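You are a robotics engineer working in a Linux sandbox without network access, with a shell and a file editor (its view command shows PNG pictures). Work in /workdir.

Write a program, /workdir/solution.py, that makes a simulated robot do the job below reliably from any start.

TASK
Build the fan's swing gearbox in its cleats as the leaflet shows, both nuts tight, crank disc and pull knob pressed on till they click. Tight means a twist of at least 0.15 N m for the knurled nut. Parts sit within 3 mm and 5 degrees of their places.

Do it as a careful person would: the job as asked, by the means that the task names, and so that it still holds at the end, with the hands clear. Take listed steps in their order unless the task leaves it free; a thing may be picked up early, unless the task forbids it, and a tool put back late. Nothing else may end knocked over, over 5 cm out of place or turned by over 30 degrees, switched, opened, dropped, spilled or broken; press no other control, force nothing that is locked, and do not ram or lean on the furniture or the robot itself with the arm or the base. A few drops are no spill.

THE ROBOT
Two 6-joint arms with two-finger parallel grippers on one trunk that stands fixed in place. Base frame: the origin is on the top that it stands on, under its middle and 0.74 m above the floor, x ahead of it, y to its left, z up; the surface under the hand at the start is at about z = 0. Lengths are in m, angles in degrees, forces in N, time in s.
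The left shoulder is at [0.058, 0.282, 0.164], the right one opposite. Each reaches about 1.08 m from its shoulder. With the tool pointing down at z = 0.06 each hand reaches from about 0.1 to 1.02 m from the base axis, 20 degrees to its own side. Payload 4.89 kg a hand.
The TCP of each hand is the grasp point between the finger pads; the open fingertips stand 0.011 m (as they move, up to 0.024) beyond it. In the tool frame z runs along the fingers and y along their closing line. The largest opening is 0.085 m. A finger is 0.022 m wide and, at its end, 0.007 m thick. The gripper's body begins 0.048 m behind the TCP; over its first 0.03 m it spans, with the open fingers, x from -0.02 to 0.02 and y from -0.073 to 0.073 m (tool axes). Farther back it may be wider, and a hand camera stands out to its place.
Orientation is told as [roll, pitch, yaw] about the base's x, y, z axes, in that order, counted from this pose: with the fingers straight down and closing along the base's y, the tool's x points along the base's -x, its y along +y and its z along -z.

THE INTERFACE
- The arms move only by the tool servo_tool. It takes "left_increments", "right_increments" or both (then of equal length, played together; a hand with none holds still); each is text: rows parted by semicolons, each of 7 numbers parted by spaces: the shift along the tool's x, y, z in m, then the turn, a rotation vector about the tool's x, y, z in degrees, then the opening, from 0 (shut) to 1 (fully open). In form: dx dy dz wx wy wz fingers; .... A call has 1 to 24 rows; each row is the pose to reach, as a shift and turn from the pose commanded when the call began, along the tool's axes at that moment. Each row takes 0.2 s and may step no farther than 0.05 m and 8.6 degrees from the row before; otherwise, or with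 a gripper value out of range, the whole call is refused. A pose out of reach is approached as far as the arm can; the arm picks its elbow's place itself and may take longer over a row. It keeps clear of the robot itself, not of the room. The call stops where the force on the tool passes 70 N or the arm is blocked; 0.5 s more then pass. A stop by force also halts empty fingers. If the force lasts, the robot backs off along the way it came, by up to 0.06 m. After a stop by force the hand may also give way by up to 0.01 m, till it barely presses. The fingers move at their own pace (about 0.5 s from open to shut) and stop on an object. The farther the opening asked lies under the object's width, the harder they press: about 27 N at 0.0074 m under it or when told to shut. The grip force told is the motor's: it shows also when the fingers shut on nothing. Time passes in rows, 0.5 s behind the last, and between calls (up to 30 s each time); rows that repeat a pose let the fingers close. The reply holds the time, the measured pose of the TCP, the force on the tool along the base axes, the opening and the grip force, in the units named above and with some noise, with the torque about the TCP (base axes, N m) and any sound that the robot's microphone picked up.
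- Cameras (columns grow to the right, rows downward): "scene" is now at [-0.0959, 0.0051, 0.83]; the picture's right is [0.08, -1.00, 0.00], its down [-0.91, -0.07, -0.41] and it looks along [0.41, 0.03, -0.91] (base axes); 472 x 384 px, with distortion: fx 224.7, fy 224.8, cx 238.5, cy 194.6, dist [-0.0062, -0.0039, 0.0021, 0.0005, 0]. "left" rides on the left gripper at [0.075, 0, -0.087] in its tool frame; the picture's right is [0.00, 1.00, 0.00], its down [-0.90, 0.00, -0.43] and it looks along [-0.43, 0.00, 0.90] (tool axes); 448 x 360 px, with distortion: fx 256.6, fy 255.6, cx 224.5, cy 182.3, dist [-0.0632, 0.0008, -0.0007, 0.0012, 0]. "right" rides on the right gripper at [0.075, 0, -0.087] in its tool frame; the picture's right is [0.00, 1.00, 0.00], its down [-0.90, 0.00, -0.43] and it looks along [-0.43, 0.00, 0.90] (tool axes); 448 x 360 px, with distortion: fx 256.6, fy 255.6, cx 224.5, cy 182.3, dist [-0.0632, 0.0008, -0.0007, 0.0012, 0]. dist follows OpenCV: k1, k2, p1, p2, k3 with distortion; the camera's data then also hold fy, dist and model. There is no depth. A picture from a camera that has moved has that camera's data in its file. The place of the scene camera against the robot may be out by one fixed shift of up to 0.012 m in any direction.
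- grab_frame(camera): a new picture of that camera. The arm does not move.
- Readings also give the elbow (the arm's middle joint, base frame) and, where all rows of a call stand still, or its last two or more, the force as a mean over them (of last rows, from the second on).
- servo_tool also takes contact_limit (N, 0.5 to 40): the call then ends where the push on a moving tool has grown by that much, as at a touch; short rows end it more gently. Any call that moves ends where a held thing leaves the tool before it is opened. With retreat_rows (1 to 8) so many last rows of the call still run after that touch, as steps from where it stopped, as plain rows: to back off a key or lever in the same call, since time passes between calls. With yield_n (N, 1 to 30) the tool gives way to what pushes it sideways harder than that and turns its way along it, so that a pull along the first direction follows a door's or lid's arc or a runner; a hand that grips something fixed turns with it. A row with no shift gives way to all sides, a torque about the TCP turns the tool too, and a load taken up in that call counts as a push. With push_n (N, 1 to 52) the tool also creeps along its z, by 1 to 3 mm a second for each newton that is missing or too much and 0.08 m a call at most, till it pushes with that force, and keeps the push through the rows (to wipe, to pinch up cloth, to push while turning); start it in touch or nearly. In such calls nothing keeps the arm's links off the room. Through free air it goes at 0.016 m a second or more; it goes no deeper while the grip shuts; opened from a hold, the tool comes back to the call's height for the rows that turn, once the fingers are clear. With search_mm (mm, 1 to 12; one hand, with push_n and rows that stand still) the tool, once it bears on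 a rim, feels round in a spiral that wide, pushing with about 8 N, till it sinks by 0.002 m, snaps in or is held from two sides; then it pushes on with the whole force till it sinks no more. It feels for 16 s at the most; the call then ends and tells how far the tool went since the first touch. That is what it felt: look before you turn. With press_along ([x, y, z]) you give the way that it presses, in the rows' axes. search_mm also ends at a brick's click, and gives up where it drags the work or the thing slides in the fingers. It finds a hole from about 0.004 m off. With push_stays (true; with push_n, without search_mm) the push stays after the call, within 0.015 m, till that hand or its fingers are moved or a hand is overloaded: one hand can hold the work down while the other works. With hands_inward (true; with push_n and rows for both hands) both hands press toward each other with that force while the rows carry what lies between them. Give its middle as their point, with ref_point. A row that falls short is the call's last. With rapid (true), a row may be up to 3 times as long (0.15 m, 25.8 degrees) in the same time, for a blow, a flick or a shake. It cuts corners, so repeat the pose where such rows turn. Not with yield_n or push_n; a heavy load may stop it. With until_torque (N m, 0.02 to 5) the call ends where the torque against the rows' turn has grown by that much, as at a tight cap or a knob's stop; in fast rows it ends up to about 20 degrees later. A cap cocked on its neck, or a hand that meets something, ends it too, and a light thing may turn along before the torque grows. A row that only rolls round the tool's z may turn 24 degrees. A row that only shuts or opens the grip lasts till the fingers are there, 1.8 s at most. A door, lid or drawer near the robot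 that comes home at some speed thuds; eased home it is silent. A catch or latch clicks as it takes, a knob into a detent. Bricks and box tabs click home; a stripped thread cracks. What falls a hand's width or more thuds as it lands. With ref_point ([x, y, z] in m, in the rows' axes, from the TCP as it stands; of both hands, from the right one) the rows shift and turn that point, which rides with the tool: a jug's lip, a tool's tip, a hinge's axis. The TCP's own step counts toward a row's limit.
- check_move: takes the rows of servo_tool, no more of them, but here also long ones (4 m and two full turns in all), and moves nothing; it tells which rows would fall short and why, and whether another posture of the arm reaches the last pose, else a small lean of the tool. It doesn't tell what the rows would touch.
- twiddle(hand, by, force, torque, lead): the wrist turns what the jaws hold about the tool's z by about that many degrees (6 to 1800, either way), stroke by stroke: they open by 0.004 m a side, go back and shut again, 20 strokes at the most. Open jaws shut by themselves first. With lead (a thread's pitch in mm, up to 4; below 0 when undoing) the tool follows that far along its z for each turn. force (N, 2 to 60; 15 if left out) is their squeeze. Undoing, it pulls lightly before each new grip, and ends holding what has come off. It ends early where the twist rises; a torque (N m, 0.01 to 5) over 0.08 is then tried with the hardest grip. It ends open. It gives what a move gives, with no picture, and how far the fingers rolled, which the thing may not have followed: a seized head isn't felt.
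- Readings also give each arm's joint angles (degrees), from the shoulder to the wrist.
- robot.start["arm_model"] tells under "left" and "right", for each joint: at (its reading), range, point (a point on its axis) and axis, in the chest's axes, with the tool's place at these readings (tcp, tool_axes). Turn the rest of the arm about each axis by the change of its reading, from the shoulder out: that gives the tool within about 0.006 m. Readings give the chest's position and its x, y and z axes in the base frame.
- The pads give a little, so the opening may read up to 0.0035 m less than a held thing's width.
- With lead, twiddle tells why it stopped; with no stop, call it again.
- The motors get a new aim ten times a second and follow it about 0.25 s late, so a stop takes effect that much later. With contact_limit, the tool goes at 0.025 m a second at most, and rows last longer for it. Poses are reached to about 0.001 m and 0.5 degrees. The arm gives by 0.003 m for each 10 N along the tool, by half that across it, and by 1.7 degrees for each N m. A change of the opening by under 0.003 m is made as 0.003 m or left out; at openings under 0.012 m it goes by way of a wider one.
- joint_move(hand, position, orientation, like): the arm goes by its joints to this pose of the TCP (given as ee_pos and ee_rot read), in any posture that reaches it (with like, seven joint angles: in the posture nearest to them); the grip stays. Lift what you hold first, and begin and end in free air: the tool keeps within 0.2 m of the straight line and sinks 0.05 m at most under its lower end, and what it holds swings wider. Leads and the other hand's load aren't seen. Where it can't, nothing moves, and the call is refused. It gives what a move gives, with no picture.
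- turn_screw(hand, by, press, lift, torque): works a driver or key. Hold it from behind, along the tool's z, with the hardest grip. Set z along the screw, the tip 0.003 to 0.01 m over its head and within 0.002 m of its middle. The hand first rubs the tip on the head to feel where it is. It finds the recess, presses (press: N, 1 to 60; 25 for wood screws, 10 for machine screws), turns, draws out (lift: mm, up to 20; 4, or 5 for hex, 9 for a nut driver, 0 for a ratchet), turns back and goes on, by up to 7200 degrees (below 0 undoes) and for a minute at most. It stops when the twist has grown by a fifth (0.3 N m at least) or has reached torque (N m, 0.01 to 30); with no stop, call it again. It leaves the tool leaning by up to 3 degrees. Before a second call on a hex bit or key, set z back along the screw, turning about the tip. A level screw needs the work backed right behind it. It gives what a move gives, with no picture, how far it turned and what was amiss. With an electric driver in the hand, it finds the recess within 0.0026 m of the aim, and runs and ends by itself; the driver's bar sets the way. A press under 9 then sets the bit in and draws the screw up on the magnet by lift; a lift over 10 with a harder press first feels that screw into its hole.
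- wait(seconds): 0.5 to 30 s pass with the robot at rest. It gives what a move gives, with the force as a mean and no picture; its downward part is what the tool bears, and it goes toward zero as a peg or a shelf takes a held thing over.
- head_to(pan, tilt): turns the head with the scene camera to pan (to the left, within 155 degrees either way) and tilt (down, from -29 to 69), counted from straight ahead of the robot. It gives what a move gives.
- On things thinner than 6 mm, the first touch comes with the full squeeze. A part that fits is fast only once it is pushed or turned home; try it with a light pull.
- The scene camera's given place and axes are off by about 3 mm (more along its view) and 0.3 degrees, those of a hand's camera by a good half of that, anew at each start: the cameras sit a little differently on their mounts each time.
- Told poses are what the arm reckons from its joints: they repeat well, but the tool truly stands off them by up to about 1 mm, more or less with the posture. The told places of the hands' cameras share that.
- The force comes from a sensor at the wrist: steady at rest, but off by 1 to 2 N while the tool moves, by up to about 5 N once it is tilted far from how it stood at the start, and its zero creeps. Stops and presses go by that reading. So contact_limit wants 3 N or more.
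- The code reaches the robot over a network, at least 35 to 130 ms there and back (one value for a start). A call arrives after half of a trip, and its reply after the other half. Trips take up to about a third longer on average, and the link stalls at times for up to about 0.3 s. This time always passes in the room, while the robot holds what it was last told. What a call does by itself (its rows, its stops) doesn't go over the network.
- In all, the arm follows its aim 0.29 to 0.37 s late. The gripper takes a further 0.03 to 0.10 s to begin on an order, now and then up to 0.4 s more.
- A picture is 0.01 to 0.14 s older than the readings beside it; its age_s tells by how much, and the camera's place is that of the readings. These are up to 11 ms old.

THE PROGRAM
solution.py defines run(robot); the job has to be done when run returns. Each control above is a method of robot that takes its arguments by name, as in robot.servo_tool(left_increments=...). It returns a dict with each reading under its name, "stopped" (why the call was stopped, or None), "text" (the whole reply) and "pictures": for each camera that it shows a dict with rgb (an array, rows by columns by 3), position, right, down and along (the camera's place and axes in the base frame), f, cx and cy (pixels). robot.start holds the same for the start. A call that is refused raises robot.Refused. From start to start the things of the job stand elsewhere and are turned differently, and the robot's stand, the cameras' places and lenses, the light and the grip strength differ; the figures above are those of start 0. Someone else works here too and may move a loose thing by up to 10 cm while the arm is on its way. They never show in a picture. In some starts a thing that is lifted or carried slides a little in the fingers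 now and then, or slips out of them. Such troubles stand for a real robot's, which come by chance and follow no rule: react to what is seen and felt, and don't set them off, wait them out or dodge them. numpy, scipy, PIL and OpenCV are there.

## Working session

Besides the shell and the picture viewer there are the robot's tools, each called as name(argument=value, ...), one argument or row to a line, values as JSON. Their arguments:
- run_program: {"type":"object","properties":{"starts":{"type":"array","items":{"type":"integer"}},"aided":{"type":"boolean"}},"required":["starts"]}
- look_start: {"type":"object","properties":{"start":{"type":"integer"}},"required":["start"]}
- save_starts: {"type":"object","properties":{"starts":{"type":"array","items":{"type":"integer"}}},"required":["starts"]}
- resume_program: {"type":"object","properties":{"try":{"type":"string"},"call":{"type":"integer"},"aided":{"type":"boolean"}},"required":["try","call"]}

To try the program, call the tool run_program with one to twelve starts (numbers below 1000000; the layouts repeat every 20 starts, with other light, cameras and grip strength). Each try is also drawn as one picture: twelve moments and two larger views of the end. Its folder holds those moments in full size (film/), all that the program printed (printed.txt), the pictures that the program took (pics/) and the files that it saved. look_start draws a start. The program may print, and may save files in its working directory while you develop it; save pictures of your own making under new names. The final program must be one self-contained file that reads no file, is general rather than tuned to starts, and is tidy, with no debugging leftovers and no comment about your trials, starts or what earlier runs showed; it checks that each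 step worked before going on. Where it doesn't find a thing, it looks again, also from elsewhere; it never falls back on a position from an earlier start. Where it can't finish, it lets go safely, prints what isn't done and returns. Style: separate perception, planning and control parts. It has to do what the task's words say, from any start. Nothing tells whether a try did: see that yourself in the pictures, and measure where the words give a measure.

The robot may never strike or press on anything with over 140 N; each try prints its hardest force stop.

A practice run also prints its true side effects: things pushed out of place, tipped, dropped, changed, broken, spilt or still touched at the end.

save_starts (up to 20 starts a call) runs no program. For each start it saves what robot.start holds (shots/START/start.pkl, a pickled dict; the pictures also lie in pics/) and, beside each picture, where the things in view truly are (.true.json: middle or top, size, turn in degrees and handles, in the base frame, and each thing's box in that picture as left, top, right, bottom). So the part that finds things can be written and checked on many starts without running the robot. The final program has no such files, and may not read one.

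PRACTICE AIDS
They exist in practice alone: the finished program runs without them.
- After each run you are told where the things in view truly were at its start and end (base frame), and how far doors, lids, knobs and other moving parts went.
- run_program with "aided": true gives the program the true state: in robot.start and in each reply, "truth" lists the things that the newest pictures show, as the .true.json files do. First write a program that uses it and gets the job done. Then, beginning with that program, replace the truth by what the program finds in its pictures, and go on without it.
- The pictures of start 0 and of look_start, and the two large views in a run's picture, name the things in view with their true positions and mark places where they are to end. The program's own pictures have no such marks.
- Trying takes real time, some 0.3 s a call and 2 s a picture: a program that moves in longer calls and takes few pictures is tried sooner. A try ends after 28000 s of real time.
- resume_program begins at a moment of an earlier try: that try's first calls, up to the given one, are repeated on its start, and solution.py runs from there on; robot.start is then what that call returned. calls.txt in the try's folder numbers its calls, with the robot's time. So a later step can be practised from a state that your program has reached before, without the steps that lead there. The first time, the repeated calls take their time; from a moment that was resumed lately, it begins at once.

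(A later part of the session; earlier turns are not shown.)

```bash
cd /workdir && wc -l dev/src/*.py && cat dev/build.sh && cat dev/src/1_geometry.py dev/src/2_models.py
```

```text
  292 dev/src/1_geometry.py
  159 dev/src/2_models.py
  461 dev/src/3_perception.py
  161 dev/src/4_planning.py
  101 dev/src/5_control.py
  414 dev/src/6_job.py
 1588 total
cd /workdir; if [ "$1" = clean ]; then cat dev/src/*.py > solution.py; else cat dev/src/*.py dev/wrap.py > solution.py; fi; python -m py_compile solution.py && (python -m pyflakes solution.py 2>/dev/null | head -5; true)
"""Builds the fan's swing gearbox in its cleats.

The hand cameras find the case and the loose parts by matching models of their shapes. Each part is taken, measured
in the fingers, lowered onto its seat by touch and checked before the next one is fetched.

Lengths are in mm, angles in degrees and forces in N; only the calls to the robot use metres.
"""
import itertools
import re
from dataclasses import dataclass, replace
from functools import cached_property, lru_cache

import cv2
import numpy as np
from scipy.spatial.transform import Rotation


class Unfinished(Exception):
    """The job cannot go on; the message tells why."""


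# ======================================================================================================================
# Geometry
# ======================================================================================================================

UP = np.array([0.0, 0.0, 1.0])
FINGERS_DOWN = np.diag([-1.0, 1.0, -1.0])


def turn(x=0.0, y=0.0, z=0.0):
    """The matrix of a rotation vector."""
    return Rotation.from_rotvec([x, y, z], degrees=True).as_matrix()


def rotation_vector(matrix):
    return Rotation.from_matrix(matrix).as_rotvec(degrees=True)


def wrapped(angle, period=360.0):
    return (angle + period / 2) % period - period / 2


def heading(angle):
    return np.array([np.cos(np.radians(angle)), np.sin(np.radians(angle)), 0.0])


def bearing(vector):
    return np.degrees(np.arctan2(vector[1], vector[0]))


def unit(vectors):
    return vectors / np.maximum(np.linalg.norm(vectors, axis=-1, keepdims=True), 1e-9)


def lean_and_yaw(matrix):
    """Splits a rotation into a turn about z and, after it, a lean about a level axis."""
    axis = np.cross(UP, matrix[:, 2])
    lean = unit(axis + [1e-12, 0, 0]) * np.degrees(np.arctan2(np.linalg.norm(axis), matrix[2, 2]))
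    return lean, bearing(turn(*lean).T @ matrix[:, 0])


@dataclass(frozen=True, eq=False)
class Pose:
    R: np.ndarray
    p: np.ndarray

    def __matmul__(self, other):
        return Pose(self.R @ other.R, self(other.p))

    def __call__(self, points):
        return np.asarray(points) @ self.R.T + self.p

    def inverse(self):
        return Pose(self.R.T, -self.R.T @ self.p)

    def shifted(self, offset):
        return Pose(self.R, self.p + offset)

    def at_height(self, z):
        return Pose(self.R, np.array([*self.p[:2], z]))

    def off(self, other):
        """By what shift and what angle it differs from another pose."""
        return np.linalg.norm(self.p - other.p), np.linalg.norm(rotation_vector(self.R @ other.R.T))

    @property
    def yaw(self):
        return lean_and_yaw(self.R)[1]

    @property
    def tilt(self):
        return np.degrees(np.arccos(np.clip(self.R[2, 2], -1, 1)))

    @property
    def upright(self):
        return self.tilt < 15


def placed(x=0.0, y=0.0, z=0.0, yaw=0.0):
    return Pose(turn(z=yaw), np.array([x, y, z], float))


def turned_about(point, matrix):
    """The motion that turns things about a point."""
    return Pose(matrix, point - matrix @ point)


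def tool_axes(yaw, lean=(0, 0, 0)):
    """The axes of a tool that points down, turned by yaw and then leant by a rotation vector."""
    return turn(*lean) @ turn(z=yaw) @ FINGERS_DOWN


def tool_yaw(pose):
    return lean_and_yaw(pose.R @ FINGERS_DOWN)[1]


def gap(a, b):
    """The level distance of two points."""
    return float(np.hypot(*(a[:2] - b[:2])))


def line_samples(a, b, spacing=1.5):
    """Points along a line, short of its ends, each with the line's direction."""
    a, b = np.asarray(a, float), np.asarray(b, float)
    count = max(1, int(np.linalg.norm(b - a) / spacing))
    return np.hstack([a + np.outer((np.arange(count) + 1) / (count + 1), b - a), np.tile(unit(b - a), (count, 1))])


def circle_samples(centre, radius, spacing=1.5):
    angles = np.linspace(0, 2 * np.pi, max(12, int(2 * np.pi * radius / spacing)), endpoint=False)
    outward = np.column_stack([np.cos(angles), np.sin(angles), 0 * angles])
    return np.hstack([centre + radius * outward, np.cross(UP, outward)])


class Solid:
    """A convex outline drawn up from z0 to z1.

    `edges` names those that show in a picture: t(op), b(ottom), s(ides); `teeth` tells by how much they stray in and
    out. An edge sample is a point, a direction and that figure. A solid of no height is a mark on a face.
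    """

    def __init__(self, outline, z0, z1, edges="tbs", radius=None, teeth=0.0):
        outline = np.asarray(outline, float)
        low, high = (np.column_stack([outline, np.full(len(outline), z)]) for z in (z0, z1))
        normals = np.vstack([unit(np.cross(np.roll(low, -1, 0) - low, UP)), UP, -UP])
        self.planes = np.column_stack([normals, np.sum(normals * np.vstack([low, high[0], low[0]]), axis=1)])
        self.corners = np.vstack([low, high])
        self.filled, self.teeth = z1 > z0, teeth
        self.barrel = (low.mean(0), high.mean(0), radius) if radius and "s" in edges else None
        rims = [rim for rim, letter in ((high, "t"), (low, "b")) if letter in edges]
        if radius:
            samples = [circle_samples(rim.mean(0), radius) for rim in rims]
        else:
            samples = [line_samples(a, b) for rim in rims for a, b in zip(rim, np.roll(rim, -1, 0))]
            samples += [line_samples(a, b) for a, b in zip(low, high) if "s" in edges]
        self.edges = self.stack(samples)

    def stack(self, samples):
        return np.insert(np.vstack([np.empty((0, 6)), *samples]), 6, self.teeth, axis=1)

    def put(self, pose):
        """Moves the solid within its shape's frame."""
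        normals = self.planes[:, :3] @ pose.R.T
        self.planes = np.column_stack([normals, self.planes[:, 3] + normals @ pose.p])
        self.corners = pose(self.corners)
        self.edges = np.hstack([pose(self.edges[:, :3]), self.edges[:, 3:6] @ pose.R.T, self.edges[:, 6:]])
        if self.barrel:
            self.barrel = (pose(self.barrel[0]), pose(self.barrel[1]), self.barrel[2])
        return self

    def silhouette(self, eye):
        """Edge samples along the two lines where a round side turns away from the eye."""
        low, high, radius = self.barrel
        axis = unit(high - low)
        toward = eye - low - axis * (axis @ (eye - low))
        cos = min(1.0, radius / max(np.linalg.norm(toward), 1e-9))
        along, across = unit(toward) * cos, np.cross(axis, unit(toward)) * np.sqrt(1 - cos ** 2)
        return self.stack([line_samples(low + radius * out, high + radius * out)
                           for out in (along + across, along - across)])


def box(xs, ys, zs, edges="tbs"):
    (x0, x1), (y0, y1) = sorted(xs), sorted(ys)
    return Solid([(x0, y0), (x1, y0), (x1, y1), (x0, y1)], *sorted(zs), edges)


def cylinder(radius, zs, edges="tbs", at=(0, 0), teeth=0.0):
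    return Solid(circle_samples([*at, 0], radius, radius * np.pi / 8.1)[:, :2], *zs, edges, radius, teeth)


def hole(radius, z, at=(0, 0)):
    return cylinder(radius, (z, z), "t", at)


class Shape:
    """A union of convex solids."""

    def __init__(self, *solids):
        self.solids = [solid for solid in solids if solid.filled]
        self.edges = np.vstack([solid.edges for solid in solids])
        self.planes = np.vstack([solid.planes for solid in self.solids])
        self.firsts = np.cumsum([0] + [len(solid.planes) for solid in self.solids[:-1]])
        self.corners = np.vstack([solid.corners for solid in self.solids])
        self.centre = (self.corners.min(0) + self.corners.max(0)) / 2
        self.radius = np.linalg.norm(self.corners - self.centre, axis=1).max()
        self.bulk = np.ptp(self.corners, axis=0).prod()

    def distance(self, points):
        """About how far each point lies outside the shape; below zero inside it."""
        beyond = points @ self.planes[:, :3].T - self.planes[:, 3]
        return np.maximum.reduceat(beyond, self.firsts, axis=1).min(axis=1)

    def hides(self, eye, points, grown=-0.15):
        """Which points the shape hides from the eye."""
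        beyond = points @ self.planes[:, :3].T - self.planes[:, 3] - grown
        rate = (eye - points) @ self.planes[:, :3].T
        crossing = -beyond / np.where(np.abs(rate) < 1e-9, 1e-9, rate)
        enter = np.maximum.reduceat(np.where(rate <= -1e-9, crossing, 0.0), self.firsts, axis=1)
        leave = np.minimum.reduceat(np.where(rate > -1e-9, crossing, 1.0), self.firsts, axis=1)
        return (leave > enter).any(axis=1)

    def outline(self, eye):
        """The edge samples that the eye sees."""
        samples = np.vstack([self.edges] + [solid.silhouette(eye) for solid in self.solids if solid.barrel])
        return samples[~self.hides(eye, samples[:, :3])]

    def layer(self, nearest, farthest, count):
        """Evenly strewn points that lie between two distances outside the shape."""
        low, high = self.corners.min(0) - max(farthest, 0), self.corners.max(0) + max(farthest, 0)
        points = low + (high - low) * (np.outer(np.arange(1, 20000), [0.81917251, 0.67104361, 0.54970048]) % 1)
        distance = self.distance(points)
        return points[(distance >= nearest) & (distance <= farthest)][:count]

    def resting(self, matrix):
        """The pose in which it lies on the plane z = 0, so turned, with its middle over the origin."""
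        return Pose(matrix, -np.array([*(matrix @ self.centre)[:2], (self.corners @ matrix[2]).min()]))

    @cached_property
    def core(self):
        return self.layer(-np.inf, -1.2, 50)

    @cached_property
    def shell(self):
        return self.layer(2.5, 5.0, 200)

    @cached_property
    def skin(self):
        return np.vstack([self.corners, self.edges[:, :3], self.layer(-0.5, 0.0, int(12 * self.radius))])


@dataclass(eq=False)
class Body:
    shape: Shape
    pose: Pose

    @property
    def centre(self):
        return self.pose(self.shape.centre)

    @property
    def top(self):
        return self.pose(self.shape.corners)[:, 2].max()

    @property
    def bottom(self):
        return self.pose(self.shape.corners)[:, 2].min()

    @property
    def core(self):
        return self.pose(self.shape.core)

    def distance(self, points):
        return self.shape.distance(self.pose.inverse()(points))

    def overlaps(self, others):
        return any(np.mean(other.distance(self.core) < 0) > 0.15 for other in others if other is not self)

    def surroundings(self):
        """Points close beside the body, neither over nor under it."""
        points = self.pose(self.shape.shell)
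        below = np.column_stack([points[:, :2], np.full(len(points), self.bottom - 5)])
        return points[~self.hides(self.centre + 1e5 * UP, below, 2.0) & (points[:, 2] > self.bottom)][:60]

    def hides(self, eye, points, grown=-0.15):
        rays = unit(points - eye)
        near = np.linalg.norm(np.cross(rays, self.centre - eye), axis=1) < self.shape.radius + max(grown, 0)
        if near.any():
            local = self.pose.inverse()
            near[near] = self.shape.hides(local(eye), local(points[near]), grown)
        return near


# ======================================================================================================================
# Models of the kit and of the gripper
#
# The case's frame lies under its middle on the board, x from the worm's end to the crank's. A part's frame lies under
# its middle, with the axes that it has when it is fitted.
# ======================================================================================================================

BOTH = (-1, 1)
WORM_X, SPINDLE_X, GEAR_X, STUD_X, SADDLE_Y, PIN_X = -31.5, -10.0, 18.0, 55.0, 19.0, 7.5
BOARD_X, BOARD_Y = (-300.0, 300.0), (-75.0, 245.0)
LEAFLET_SLOPE = 0.6  # It stands behind the board and leans back by at least this much for each mm of height.

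CLEATS = Shape(*[box((-48.1, 48.1), (s * 29.6, s * 41.6), (0, 8.6), "ts") for s in BOTH],
               *[box((s * 64.8, s * 76.7), (-21.75, 21.75), (0, 8.6), "ts") for s in BOTH])
CASE = Shape(
    Solid([(64, -24), (64, 24), (59, 29), (-59, 29), (-64, 24), (-64, -24), (-59, -29), (59, -29)], 0, 3.8, "t"),
    *[box((-47.1, 47.1), (s * 26.5, s * 29), (3.8, 11.8), "t") for s in BOTH],
    *[box((s * 44.6, s * 47.1), (-26.5, 26.5), (3.8, 11.8), "t") for s in BOTH],
    *[cylinder(6.5, (3.8, 39), at=(s * STUD_X, 0)) for s in BOTH],
    *[cylinder(2.5, (39, 51), "s", (s * STUD_X, 0)) for s in BOTH],
    *[box((WORM_X - 10.9, WORM_X + 10.9), (s * 14.6, s * 23.4), (3.8, 17), "bs") for s in BOTH],
    *[box((WORM_X + t * 3.4, WORM_X + t * 10.9), (s * 14.6, s * 23.4), (17, 23), "t") for s in BOTH for t in BOTH],
    *[cylinder(1.5, (23, 29.5), "s", (WORM_X + t * PIN_X, s * SADDLE_Y)) for s in BOTH for t in BOTH],
    cylinder(5.5, (3.8, 5), "t", (SPINDLE_X, 0)), cylinder(2, (5, 13), "s", (SPINDLE_X, 0)),
    cylinder(7.3, (3.8, 6), "t", (GEAR_X, 0)), cylinder(2.5, (6, 22), "s", (GEAR_X, 0)))
CRADLE = Shape(*[box((t * 3.9, t * 13.9), (s * 18, s * 26), (0, 16.2), "ts") for s in BOTH for t in BOTH],
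               *[box((-4, 4), (s * 18, s * 26), (0, 12.3), "") for s in BOTH])

WORM_AXIS = Pose(turn(x=-90), np.array([0, 0, 6.4]))
WORM = Shape(cylinder(2.8, (-36, 36)).put(WORM_AXIS), cylinder(6.4, (-13, 13), "s", teeth=0.5).put(WORM_AXIS))
BLOCK = Shape(box((-11.6, 11.6), (-5.1, 5.1), (0, 11), "tb"), *[hole(1.75, 11, (s * PIN_X, 0)) for s in BOTH])
GEAR = Shape(cylinder(22.7, (0, 6), "t", teeth=0.7), cylinder(7, (6, 32.6)), cylinder(3.9, (32.6, 44)))
SPINDLE = Shape(cylinder(6.6, (0, 11), "ts", teeth=0.8), cylinder(3, (11, 50.5), "s"), cylinder(2.4, (50.5, 51), "t"))
WHEEL = Shape(cylinder(14.3, (0, 9.3), "ts", teeth=0.6), cylinder(8, (9.3, 15)), hole(3.05, 15))
RING = Shape(cylinder(10, (2, 8)), cylinder(8, (0, 2), ""), hole(3.05, 8))
COVER = Shape(
    Solid([(64.1, -9.1), (64.1, 9.1), (47.1, 29.1), (-47.1, 29.1), (-64.1, 9.1), (-64.1, -9.1), (-47.1, -29.1),
           (47.1, -29.1)], 27, 29.8, "t"),
    box((-47, 47), (-29, 29), (0, 27), "bs"),
    *[hole(radius, 29.8, (x, 0)) for x, radius in ((-STUD_X, 2.8), (STUD_X, 2.8), (SPINDLE_X, 3.3), (GEAR_X, 4.35))],
    Solid([(WORM_X, -22.7), (WORM_X + 5.2, -11.8), (WORM_X - 5.2, -11.8)], 29.8, 29.8, "t"))
NUT = Shape(cylinder(11, (4.3, 13), teeth=0.3), cylinder(6, (0, 4.3), ""), hole(2.5, 13))
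DISC = Shape(cylinder(15, (10, 13.6)), cylinder(7.2, (0, 10), "bs"), cylinder(2.6, (13.6, 21.2), "ts", (10.6, 0)))
KNOB = Shape(cylinder(9.45, (22, 29.8)), cylinder(6.3, (0, 22), "bs"))


# Colours against the board's blue, in logarithms: red over green, yellow over blue, and the range of brightness.
# Polished metal may also glare white.
BLUE = (80, 105, 135)
GLARE = (0.16, 0.26, 0.6, 2.0)
WOOD = ((0.30, 0.57, -0.7, 0.9),)
STEEL = ((0.14, 0.22, -0.8, 2.0),)
BRONZE = ((0.41, 0.75, -0.9, 1.0), GLARE)
BRASS = ((0.32, 0.85, -0.6, 1.3), (0.22, 0.55, 0.5, 2.0), GLARE)
CREAM = ((0.19, 0.37, -0.2, 2.0),)
WHITE = ((0.18, 0.31, -0.1, 2.0),)
ORANGE = ((0.61, 1.38, -0.7, 0.7),)
RED = ((1.14, 0.83, -0.9, 0.5),)
BLACK = ((0.16, 0.26, -2.0, -0.2), (0.17, 0.22, -0.2, 0.4))
PALE = (STEEL, CREAM, WHITE)  # These hardly stand out from the case and its cover.


@dataclass(frozen=True)
class Grip:
    width: float            # between the pads
    tip: float              # of the fingertips over the part's foot
    across: float = None    # the direction in which the fingers must close, if it matters

    @property
    def pads(self):
        """The point of the part that lies between the pads."""
        return np.array([0, 0, self.tip + 4])

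    def fits(self, opening):
        return abs(opening - self.width) < 2.8


@dataclass(frozen=True, eq=False)
class Part:
    """A kind of part: how it looks, how it is held and how it goes on."""
    name: str
    shape: Shape
    colour: tuple
    grips: tuple            # it is fitted by the first; the others serve to move it about
    lead: float = 0.0       # over its seat where it first meets what guides it
    push: float = 11.0      # that it takes without sliding in the fingers
    proud: float = 0.0      # over its seat where it rests before it is fastened
    fastening: str = ""     # "thread" or "snap"
    period: float = 0.0     # the turn that leaves it the same; none for a round part
    lookalike: float = 0.0  # the turn that leaves its outline much the same
    topples: tuple = ()     # the turns about x and y by which it can come to lie otherwise than upright

    @property
    def grip(self):
        return self.grips[0]


WORM_SHAFT = Part("worm shaft", WORM, STEEL, (Grip(72, 1.5, 90), Grip(12.8, 1.5, 0)), 6, period=180, lookalike=180)
BEARING_BLOCK = Part("bearing block", BLOCK, BRONZE, (Grip(22.7, 3, 0), Grip(10, 3, 90)), 6.5, period=180,
                     lookalike=180, topples=((90, 0), (0, 90)))
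CRANK_GEAR = Part("large crank gear", GEAR, CREAM, (Grip(14, 18),), 16, topples=((0, 116.5),))
PINION_SPINDLE = Part("pinion spindle", SPINDLE, STEEL, (Grip(6, 34), Grip(6, 20)), 8, push=8, topples=((0, 95.5),))
WORM_WHEEL = Part("worm wheel", WHEEL, ORANGE, (Grip(16, 10.5), Grip(29, 2)), 41, topples=((0, 90),))
CLUTCH_RING = Part("clutch ring", RING, RED, (Grip(19.8, 1.8),), 26, topples=((0, 90),))
GEARBOX_COVER = Part("cover", COVER, CREAM, (Grip(58, 14, 90),), 27, period=360, lookalike=180, topples=((90, 0),))
KNURLED_NUT = Part("knurled nut", NUT, BRASS, (Grip(22.7, 4),), 9, proud=5, fastening="thread",
                   topples=((0, 38.5), (0, 90), (0, 180)))
CRANK_DISC = Part("crank disc", DISC, BLACK, (Grip(29.4, 7),), 9, proud=1.3, fastening="snap", period=360,
                  lookalike=15, topples=((0, -50.5),))
PULL_KNOB = Part("pull knob", KNOB, WHITE, (Grip(18.9, 20),), 10, proud=1.3, fastening="snap",
                 topples=((0, 81.5), (0, 180)))
WORM_CRADLE = Part("cradle", CRADLE, WOOD, (), period=180, lookalike=180)


@dataclass(frozen=True, eq=False)
class Step:
    part: Part
    seat: Pose


LEAFLET = [
    Step(WORM_SHAFT, placed(WORM_X, 0, 13.6)),
    Step(BEARING_BLOCK, placed(WORM_X, SADDLE_Y, 23)),
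    Step(BEARING_BLOCK, placed(WORM_X, -SADDLE_Y, 23)),
    Step(CRANK_GEAR, placed(GEAR_X, 0, 6)),
    Step(PINION_SPINDLE, placed(SPINDLE_X, 0, 5)),
    Step(WORM_WHEEL, placed(SPINDLE_X, 0, 15)),
    Step(CLUTCH_RING, placed(SPINDLE_X, 0, 30)),
    Step(GEARBOX_COVER, placed(0, 0, 12)),
    Step(KNURLED_NUT, placed(STUD_X, 0, 42)),
    Step(KNURLED_NUT, placed(-STUD_X, 0, 42)),
    Step(CRANK_DISC, placed(GEAR_X, 0, 42)),
    Step(PULL_KNOB, placed(SPINDLE_X, 0, 46)),
]
FULLY_OPEN = 85.0
WRIST = cylinder(160, (-302, -182)).corners  # In the tool frame: the room that its links take in any posture.


def fingertip(opening):
    """How far the fingertips stand beyond the TCP; they come forward as they close."""
    return np.sqrt(57.15 ** 2 - (opening / 2 - 5.5) ** 2) - 33.0


def gripper(opening):
    """The gripper in its tool frame, a little larger than it is: fingers, links and body."""
    tip, inner = fingertip(opening), opening / 2
    fingers = [box((-11, 11), (s * inner, s * (inner + thick)), (tip - length, tip - back), "")
               for s in BOTH for thick, back, length in ((7.5, 0, 38), (14, 4, 38))]
    links = [box((-18, 18), (s * inner, s * (inner + 30)), (tip - 60, tip - 34), "") for s in BOTH]
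    links += [box((-20, 20), (s * max(inner - 18, min(inner, 6)), s * 73), (-60, tip - 46), "") for s in BOTH]
    return Shape(*fingers, *links, box((-24, 24), (-73, 73), (-78, -48), ""))


@lru_cache(maxsize=None)
def hand(opening):
    """The gripper with its camera and the wrist behind it."""
    return Shape(*gripper(opening).solids, box((20, 100), (-30, 30), (-115, -68), ""), cylinder(48, (-220, -78), ""))
```

```bash
cd /workdir && cat dev/src/3_perception.py
```

```text
# ======================================================================================================================
# Perception
# ======================================================================================================================

EDGE_NOISE = 0.6  # pixels


class Camera:
    """A hand camera: its lens, and its mount on the tool, as told and as calibrated."""

    def __init__(self, picture, tool):
        self.focal = np.array([picture["f"], picture.get("fy", picture["f"])])
        self.centre = np.array([picture["cx"], picture["cy"]])
        self.distortion = np.array(picture.get("dist", np.zeros(5)), float)
        self.told = self.mount = tool.inverse() @ Pose(self.axes(picture), np.array(picture["position"]) * 1000)

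    @staticmethod
    def axes(picture):
        told = np.column_stack([picture[axis] for axis in ("right", "down", "along")])
        return Rotation.from_matrix(told).as_matrix()

    def pixels(self, points):
        """Where points of the camera's frame show; those far out of sight come to lie off the picture."""
        x, y = (np.clip(points[..., k] / np.maximum(points[..., 2], 1e-3), -1.3, 1.3) for k in (0, 1))
        k1, k2, p1, p2, k3 = self.distortion
        r2 = x * x + y * y
        radial = 1 + r2 * (k1 + r2 * (k2 + r2 * k3))
        bent = [x * radial + 2 * p1 * x * y + p2 * (r2 + 2 * x * x), y * radial + p1 * (r2 + 2 * y * y) + 2 * p2 * x * y]
        return np.stack(bent, axis=-1) * self.focal + self.centre


def sample(image, pixels, interpolation=cv2.INTER_LINEAR):
    """The image's values at a two-way table of pixels; zero off the picture."""
    if not pixels.size:
        return np.zeros(pixels.shape[:2] + image.shape[2:], np.float32)
    return np.concatenate([cv2.remap(image, pixels[first:first + 30000].astype(np.float32), None, interpolation)
                           for first in range(0, len(pixels), 30000)])


class View:
    """One picture of a hand camera, with its colours told against the blue that it shows at the board's spots."""

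    def __init__(self, picture, camera, tcp, opening, board):
        self.camera = camera
        self.tool = Pose(camera.axes(picture) @ camera.told.R.T, tcp)
        self.fingers = Body(gripper(opening), self.tool)
        self.clear = np.ones(picture["rgb"].shape[:2], np.float32)
        for solid in self.fingers.shape.solids:
            corners = camera.pixels(camera.mount.inverse()(solid.corners))
            cv2.fillConvexPoly(self.clear, cv2.convexHull(np.round(corners).astype(np.int32)), 0)
        self.clear[[0, 1, -2, -1]] = self.clear[:, [0, 1, -2, -1]] = 0

        rgb = np.asarray(picture["rgb"], np.float32)
        self.shades = 6.5 * np.log(cv2.GaussianBlur(rgb, (0, 0), 0.5) + 20)
        logs = np.log(cv2.GaussianBlur(rgb, (0, 0), 0.8) + 8)
        pixels = self.pixels(board)[None]
        tones = sample(logs, pixels)[sample(self.clear, pixels) > 0.99]
        tones = tones[tones[:, 2] > tones[:, 0] + 0.15]
        red, green, blue = np.moveaxis(logs - (np.median(tones, axis=0) if len(tones) > 20 else np.log(BLUE)), -1, 0)
        self.colours = np.dstack([(red + green + blue) / 3, red - green, (red + green) / 2 - blue]).astype(np.float32)
        self.not_board = np.clip(self.colours[..., 1:] @ np.float32([4.2, 7.1]) - 1.15, 0, 1)
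        self._likeness = {}

    @property
    def pose(self):
        return self.tool @ self.camera.mount

    def pixels(self, points):
        return self.camera.pixels(self.pose.inverse()(points))

    def likeness(self, colour):
        """For each pixel, from 0 to 1, how much it looks like a colour. Its later tones count less."""
        if colour not in self._likeness:
            bright, red, yellow = np.moveaxis(self.colours, -1, 0)
            tones = [np.exp(-0.5 * (((red - r) / (0.04 + 0.13 * r)) ** 2 + ((yellow - y) / (0.06 + 0.15 * y)) ** 2
                                    + ((bright - np.clip(bright, dark, light)) / 0.15) ** 2)) * (0.6 if k else 1)
                     for k, (r, y, dark, light) in enumerate(colour)]
            alike = np.max(tones, axis=0) * self.not_board
            if colour is STEEL:  # It mirrors the board, so that little but its streaks sets it off.
                streaks = cv2.GaussianBlur(np.abs(bright - cv2.medianBlur(cv2.medianBlur(bright, 5), 5)), (0, 0), 1.2)
                alike = np.maximum(alike, np.clip(streaks * 25 - 0.3, 0, 0.8) * (yellow < 0.35))
            self._likeness[colour] = (alike * self.clear).astype(np.float32)
        return self._likeness[colour]


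def colour_share(views, colour, points):
    """For each row of points, how well they show the colour in the views that see them."""
    pixels = [view.pixels(points) for view in views]
    seen = sum(sample(view.clear, at) for view, at in zip(views, pixels))
    alike = sum(sample(view.likeness(colour), at) for view, at in zip(views, pixels))
    return (alike / np.maximum(seen, min(len(views), 1.5))).mean(axis=1)


def bare_share(views, points):
    """For each row of points, the share that lies in free air: some view sees the board through them."""
    return np.max([sample((1 - view.not_board) * view.clear, view.pixels(points)) for view in views], axis=0).mean(axis=1)


def in_sight(views, body):
    """Whether the views show about all of a body."""
    corners = body.pose(body.shape.corners)[None]
    return np.max([sample(view.clear, view.pixels(corners)) for view in views], axis=0).mean() > 0.9


def apart_share(views, colour, points, perched):
    """For each row of points beside a thing, how well they set it off: by the board or, if perched, by any colour."""
    return 1 - colour_share(views, colour, points) if perched else bare_share(views, points)


def search(views, shape, colour, spots, rests, taken=(), perched=False):
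    """The likeliest poses of a shape: filled with its colour, set off all round, and in no other body's place.

    Each of the rests, which are poses at the origin, is tried at each of the spots.
    """
    def merit(places, inside, around):
        return colour_share(views, colour, places[:, None] + inside) \
            + apart_share(views, colour, places[:, None] + around, perched) - 1

    for body in taken:
        spots = spots[body.distance(spots + 3 * UP) > 0]
    found, poses = [], []
    for rest in rests:
        inside, around = rest(shape.core), Body(shape, rest).surroundings()
        best = spots[colour_share(views, colour, spots[:, None] + inside[:5]) > 0.15]
        if len(best):
            best = best[np.argsort(-merit(best, inside[:12], around[:12]))[:200]]
            found += [(score, rest.shifted(spot)) for score, spot in zip(merit(best, inside, around), best)]
    for score, pose in sorted(found, key=lambda entry: -entry[0]):
        if score < -0.1 or len(poses) == 3:
            break
        if all(gap(pose(shape.centre), other(shape.centre)) > 8 for other in poses) \
                and not Body(shape, pose).overlaps(taken):
            poses.append(pose)
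    return poses


def seen_edges(view, body, others):
    """The body's edge samples that a view sees: points, pixels, the way across the edge, worth and vagueness."""
    eye = view.pose.p
    outline = body.shape.outline(body.pose.inverse()(eye))
    points = body.pose(outline[:, :3])
    pixels = view.pixels(points)
    along = view.pixels(points + outline[:, 3:6] @ body.pose.R.T) - pixels
    vague = np.hypot(EDGE_NOISE, outline[:, 6] * view.camera.focal[0] / np.linalg.norm(points - eye, axis=1))
    seen = sample(view.clear, pixels[None])[0] > 0.99
    for other in others:
        if other is not body and seen.any():
            seen[seen] = ~other.hides(eye, points[seen])
    worth = np.minimum(np.linalg.norm(along[seen], axis=1), 1.0)
    return points[seen], pixels[seen], unit(along[seen])[:, ::-1] * [-1, 1], worth, vague[seen]


def slope(view, pixels, way):
    """How much the picture changes between the two sides of each pixel."""
    return np.linalg.norm(sample(view.shades, pixels + way) - sample(view.shades, pixels - way), axis=2)


def nearest_edges(view, pixels, across, reach):
    """Looks across from each pixel for the picture's edge: how far off it lies, and how clear it is."""
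    steps = np.arange(-reach - 0.75, reach + 0.76, 0.25)
    lines = pixels[:, None] + steps[:, None] * across[:, None]
    along = across[:, None, ::-1] * [1, -1]
    profile = np.mean([sample(view.shades, lines + side * along, cv2.INTER_CUBIC) for side in (-0.8, 0, 0.8)], axis=0)
    change, steps = np.linalg.norm(profile[:, 4:] - profile[:, :-4], axis=2), steps[3:-3]
    before, at, after = change[:, :-2], change[:, 1:-1], change[:, 2:]
    merit = ((at >= before) & (at > after)) * np.sqrt(at) * np.exp(-0.5 * (steps / (0.6 * reach)) ** 2)
    row, peak = np.arange(len(pixels)), merit.argmax(axis=1)
    before, at, after = before[row, peak], at[row, peak], after[row, peak]
    offset = steps[peak] + 0.125 * np.clip((before - after) / np.minimum(before - 2 * at + after, -1e-6), -1, 1)
    return offset, np.clip((at - 0.25) / 0.6, 0, 1) * (merit.max(axis=1) > 0)


def edge_support(views, body, others=()):
    """The share of the body's visible edges that the pictures bear out."""
    borne = total = 0.0
    for view in views:
        _, pixels, across, worth, vague = seen_edges(view, body, others)
        offset, clear = nearest_edges(view, pixels, across, 2.0)
        borne += np.sum(worth * clear * np.exp(-0.5 * (offset / vague) ** 2))
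        total += worth.sum()
    return borne / max(total, 20)


def slide(views, body, shifts, others=()):
    """Shifts the body by that one of the shifts which lays most of its edges on the pictures' edges."""
    merit = np.zeros(len(shifts))
    for view in views:
        points, _, across, worth, vague = seen_edges(view, body, others)
        if len(points):
            pixels = view.pixels(shifts[:, None] + points)
            edge = slope(view, pixels, across * 0.7) - slope(view, pixels, across[:, ::-1] * [0.7, -0.7])
            merit += (np.tanh(np.maximum(edge, 0) / 1.5) * sample(view.clear, pixels)) @ (worth / vague)
    body.pose = body.pose.shifted(shifts[merit.argmax()])
    return body


def fit(views, bodies, spread, others=(), reaches=(3, 2, 1.5, 1.5), frame=None, mount_spread=np.zeros(6)):
    """Moves the bodies, as one, till their edges lie on the pictures' edges.

    `spread` tells how far they may be off, in three shifts and three turns of the frame (the base's axes at the first
    body, unless given). With `mount_spread` the camera's mount is calibrated along with them.
    """
    frame = frame or placed(*bodies[0].pose.p)
    starts, camera = [body.pose for body in bodies], views[0].camera
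    spreads = np.concatenate([spread, mount_spread])
    mounted = camera.told.inverse() @ camera.mount
    change = np.concatenate([np.zeros(6), mounted.p, rotation_vector(mounted.R)])
    for reach in reaches:
        rows, offsets, trust = [], [], []
        for view, body in itertools.product(views, bodies):
            points, pixels, across, worth, vague = seen_edges(view, body, [*bodies, *others])
            offset, clear = nearest_edges(view, pixels, across, reach)
            pull = np.column_stack([np.sum((view.pixels(points + d) - view.pixels(points - d)) * across, axis=1)
                                    for d in np.eye(3) / 2])
            rows.append(np.hstack([sign * block @ pivot.R for sign, pivot in ((1, frame), (-1, view.pose))
                                   for block in (pull, np.radians(np.cross(points - pivot.p, pull)))]))
            offsets.append(offset)
            trust.append(2 * worth * clear * (EDGE_NOISE / vague) ** 2)
        rows, offsets, trust = np.vstack(rows) * spreads, np.concatenate(offsets), np.concatenate(trust)
        step, so_far = np.zeros(12), change / np.where(spreads > 0, spreads, np.inf)
        for scale in (reach, reach / 2, reach / 4, reach / 5):
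            weighted = rows.T * trust / (1 + ((offsets - rows @ step) / scale) ** 2)
            step = np.linalg.solve(weighted @ rows + np.eye(12), weighted @ offsets - so_far)
        change += step * spreads
        for body, start in zip(bodies, starts):
            body.pose = frame @ Pose(turn(*change[3:6]), change[:3]) @ frame.inverse() @ start
        if np.any(mount_spread):
            camera.mount = camera.told @ Pose(turn(*change[9:]), change[6:9])


def grid(frame, xs, ys, spacing):
    """Spots in a rectangle of a frame's x-y plane."""
    return frame([(x, y, 0.0) for x in np.arange(xs[0], xs[1] + 1e-6, spacing)
                  for y in np.arange(ys[0], ys[1] + 1e-6, spacing)])


def find_case(views):
    """The rough pose of the case, by its four cleats, or None."""
    spots = grid(placed(z=20), (80, 750), (-550, 550), 5)
    found = []
    for pose in search(views, CLEATS, WOOD, spots, [placed(yaw=yaw) for yaw in range(0, 180, 6)]):
        cleats = Body(CLEATS, pose)
        fit(views, [cleats], (9, 9, 5, 0, 0, 5), reaches=(5, 4, 3, 2, 1.5))
        found.append((edge_support(views, cleats), cleats.pose))
    support, pose = max(found, key=lambda entry: entry[0], default=(0, None))
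    return pose if support > 0.35 else None


def calibrate(views, rough, board_height=None):
    """Calibrates a hand camera on the empty case in its cleats, and gives their pose."""
    start = rough if board_height is None else rough.at_height(board_height)
    spread, mount_spread = (9, 9, 9 if board_height is None else 0, 0, 0, 5), (2, 2, 3, 0.3, 0.3, 0.3)
    cleats = Body(CLEATS, start)
    fit(views, [cleats], spread, reaches=(8, 6, 4, 3), mount_spread=mount_spread)
    case = max((Body(CASE, cleats.pose @ placed(yaw=yaw)) for yaw in (0, 180)),
               key=lambda body: edge_support(views, body, [cleats]))
    fit(views, [case, cleats], spread, mount_spread=mount_spread)
    if edge_support(views, case, [cleats]) < 0.4:
        raise Unfinished("the case does not show clearly")
    return case.pose


class Seeker:
    """Seeks a part on the bench. One that was dropped may have toppled, or be perched on another thing."""

    def __init__(self, views, part, bench, dropped=False):
        self.views, self.part, self.shape, self.dropped = views, part, part.shape, dropped
        self.others, self.level = bench.bodies(), bench.level

    def support(self, body):
        return edge_support(self.views, body, self.others)

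    def rests(self):
        """For each side that the part may lie on, its poses at the origin."""
        step = 15 if self.shape.radius < 25 else 7.5
        sides = [((0, 0), self.part.lookalike)]
        sides += [((x, y), 360 * (y < 180)) for x, y in self.part.topples if self.dropped]
        return [[self.shape.resting(turn(z=yaw) @ turn(*side)) for yaw in np.arange(0, max(period, 1), step)]
                for side, period in sides]

    def perches(self, spots):
        """Places over the spots that lie close enough to another thing for the part to rest on it."""
        places = np.vstack([spots + height * UP for height in range(3, 46, 3)])
        return places[np.min([body.distance(places) for body in self.others], axis=0) < 0.6 * self.shape.radius]

    def refine(self, rough, perched):
        """The body that the pictures bear out best near a rough pose."""
        part, turns = self.part, bool(self.part.period) or not rough.upright
        spread, shifts = (3, 3, 0.1, 0, 0, 10 * turns), grid(placed(), (-6, 6), (-6, 6), 1)
        if perched:
            spread = (3, 3, 3, 8, 8, 10 * turns)
            shifts = np.vstack([grid(placed(z=z), (-7.5, 7.5), (-7.5, 7.5), 1.5) for z in np.arange(-9, 10, 1.5)])
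        yaws = np.arange(-2, 3) * min(8, 150 / self.shape.radius) if turns else [0]
        bodies = [Body(self.shape, turned_about(rough(self.shape.centre), turn(z=yaw)) @ rough) for yaw in yaws]
        for body in bodies:
            slide(self.views, body, shifts, self.others)
            if perched:
                fit(self.views, [body], spread, self.others, reaches=(7, 6, 5, 4, 3))
            fit(self.views, [body], spread, self.others)
        best = max(bodies, key=self.support)
        if part.period > part.lookalike:
            best = max((Body(self.shape, best.pose @ placed(yaw=yaw)) for yaw in np.arange(0, 360, part.lookalike)),
                       key=self.support)
            fit(self.views, [best], spread if rough.upright else (*spread[:3], 3, 3, 10), self.others)
        return best

    def hidden_share(self, body):
        return np.mean([np.any([other.hides(view.pose.p, body.core) for other in self.others], axis=0)
                        for view in self.views])

    def merit(self, body, perched):
        """How likely it is that the body is the part; zero if it cannot be. In doubt it stands upright on the board."""
        edges = self.support(body)
        filled = colour_share(self.views, self.part.colour, body.core[None])[0]
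        apart = apart_share(self.views, self.part.colour, body.surroundings()[None], perched)[0]
        if edges < 0.38 or filled < 0.3 or apart < 0.4 or not in_sight(self.views, body) or body.overlaps(self.others):
            return 0.0
        if perched and (edges < 0.5 or body.bottom < self.level - 1.5 or self.hidden_share(body) > 0.3):
            return 0.0
        return edges + 0.3 * (filled + apart) + 0.15 * body.pose.upright - 0.15 * perched

    def find(self, spots, guesses=(), perches=False):
        """The part's body near one of the guessed poses, at one of the spots or, if asked, perched there; or None."""
        starts = [(pose, perches and Body(self.shape, pose).bottom > self.level + 2) for pose in guesses]
        grounds = [(spots, False), (self.perches(spots), True)] if perches else [(spots, False)]
        for (places, perched), rests in itertools.product(grounds, self.rests()):
            poses = search(self.views, self.shape, self.part.colour, places, rests, self.others, perched)
            starts += [(pose, perched) for pose in poses]
        bodies = [(self.refine(pose, perched), perched) for pose, perched in starts]
        merit, body = max(((self.merit(*entry), entry[0]) for entry in bodies), key=lambda e: e[0], default=(0, None))
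        return body if merit else None


def has_gone(views, part, body):
    """Whether the pictures show the bare board where the part was."""
    return bare_share(views, body.core[None])[0] > 0.5 and colour_share(views, part.colour, body.core[None])[0] < 0.25


class Load:
    """A part in the fingers, as a picture shows it before it is lifted. Its poses are in the tool's frame.

    One camera cannot tell a slide along the fingers from one across them. What looks like a slide toward the tips is
    taken as such, since the part's weight draws it there; the opposite is taken as a slide mainly across.
    """
    SLIDES = np.vstack([np.outer(np.arange(7, 0, -0.2), (-1, 0, -0.4)), np.outer(np.arange(0, 14, 0.25), (0, 0, 1))])

    def __init__(self, view, step, grip, pose):
        self.step, self.shape, self.grip, self.slid = step, step.part.shape, grip, np.zeros(3)
        body = Body(self.shape, view.tool @ pose)
        fit([view], [body], (0.25, 0.1, 0, 0.7, 0.25, 0.2), frame=view.tool @ placed(*pose(grip.pads)))
        self.gripped = view.tool.inverse() @ body.pose
        face = np.vstack([self.shape.layer(-0.4, 0.4, 1500), self.shape.edges[:, :3]])
        self.face = self.gripped(face[~self.shape.hides(body.pose.inverse()(view.pose.p), face, -0.5)])
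        self.pattern, self.shown = self.contrasts(view, self.slid[None])

    @property
    def pose(self):
        return self.gripped.shifted(self.slid)

    def contrasts(self, view, slides):
        """For each slide in the fingers: the picture's contrast at the part's face, and where that is in sight."""
        points = view.tool(self.face + slides[:, None])
        pixels = view.pixels(points)
        way = 0.8 * unit(view.pixels(points + view.tool.R[:, 2]) - pixels)
        return np.tanh(slope(view, pixels, way) / 2), sample(view.clear, pixels) > 0.99

    def follow(self, view):
        """Measures how far the part has slid since, by the look that it had then. False if it is not recognised."""
        pattern, shown = self.contrasts(view, self.SLIDES)
        shown = shown & self.shown
        count = np.maximum(shown.sum(axis=1, keepdims=True), 1)
        then, now = (unit(shown * (values - np.sum(values * shown, axis=1, keepdims=True) / count))
                     for values in (self.pattern, pattern))
        match = np.sum(then * now, axis=1)
        best = np.argmax(match - 0.08 * (np.linalg.norm(self.SLIDES - self.slid, axis=1) > 2.5))
        if match[best] > 0.2:
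            self.slid = self.SLIDES[best]
        return match[best] > 0.2


class Bench:
    """What is known to stand on the board, in the base frame as the working arm reckons it."""

    def __init__(self, pose):
        self.cleats, self.case, self.cradle = Body(CLEATS, pose), Body(CASE, pose), None
        self.loose, self.fitted, self.dropped = {}, {}, set()

    def bodies(self, without=None):
        known = [self.cleats, self.case, self.cradle, *self.loose.values(), *self.fitted.values()]
        return [body for body in known if body is not None and body is not without]

    @property
    def level(self):
        return self.cleats.pose.p[2]

    def spots(self, spacing, margin=0.0):
        return grid(self.cleats.pose, *(np.add(span, (margin, -margin)) for span in (BOARD_X, BOARD_Y)), spacing)

    def seat(self, step):
        return self.case.pose @ step.seat

    def spares_leaflet(self, tool):
        """Whether the hand and its wrist keep off the leaflet."""
        _, y, z = (self.cleats.pose.inverse() @ tool)(np.vstack([hand(FULLY_OPEN).corners, WRIST])).T
        return np.all(y < BOARD_Y[1] + LEAFLET_SLOPE * z)

    def shift_to(self, pose):
        """Moves all that is known along with the cleats."""
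        motion = pose @ self.cleats.pose.inverse()
        for body in self.bodies():
            body.pose = motion @ body.pose

    def is_near_seat(self, step):
        return step in self.loose and gap(self.loose[step].pose.p, self.seat(step).p) < 10

    def confirm(self, views, step):
        """Measures a loose part anew about where it was last seen. It is forgotten if it is not there."""
        known = self.loose.pop(step)
        spots = grid(placed(*known.centre[:2], self.level), (-24, 24), (-24, 24), 2)
        body = Seeker(views, step.part, self, step in self.dropped).find(spots, [known.pose], step in self.dropped)
        if body:
            self.loose[step] = body
        return body

    def discover(self, views, lost=None):
        """Forgets the parts that have left their places, and searches the pictures for all that is missing.

        The bulkiest come first, since a small part's model may fit into a larger part of like colour. The part of the
        step that is `lost` is sought on top of the other things too.
        """
        self.loose = {step: body for step, body in self.loose.items() if not has_gone(views, step.part, body)}
        spots = self.spots(3)
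        self.cradle = self.cradle or Seeker(views, WORM_CRADLE, self).find(spots)
        missing = [step for step in LEAFLET if step not in self.loose and step not in self.fitted]
        for step in sorted(missing, key=lambda step: -step.part.shape.bulk):
            guesses = [self.cradle.pose.shifted(8.8 * UP)] if step.part is WORM_SHAFT and self.cradle else []
            body = Seeker(views, step.part, self, step in self.dropped).find(spots, guesses, step is lost)
            if body:
                self.loose[step] = body

    def follow_case(self, views):
        """Measures the case anew, since it has some play in its cleats."""
        cover = [body for body in self.fitted.values() if body.shape is COVER]
        fit(views, [self.case, *cover], (0.7, 0.7, 0, 0, 0, 0.7), self.bodies(), reaches=(2, 1.5, 1.5))
        for step, body in self.fitted.items():
            body.pose = self.seat(step)

    def on_seat(self, views, step):
        """The body of the step's part on or over its seat, or None if it does not show there."""
        part, seat, others = step.part, self.seat(step), self.bodies()
        bodies = [Body(part.shape, seat) for _ in range(2)]
        slide(views, bodies[1], np.outer(np.arange(0, part.lead + 2, 0.5), UP), others)
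        for body in bodies:
            fit(views, [body], (0.7, 0.7, 2, 1, 1, 5 if part.period else 0), others)
            body.pose = body.pose.at_height(max(body.pose.p[2], seat.p[2]))
        edges = [edge_support(views, body, others) for body in bodies]
        body = bodies[int(edges[1] > edges[0] + 0.03)]
        coloured = colour_share(views, part.colour, body.core[None])[0] > 0.25
        return body if coloured and max(edges) > (0.5 if part.colour in PALE else 0.33) else None
```

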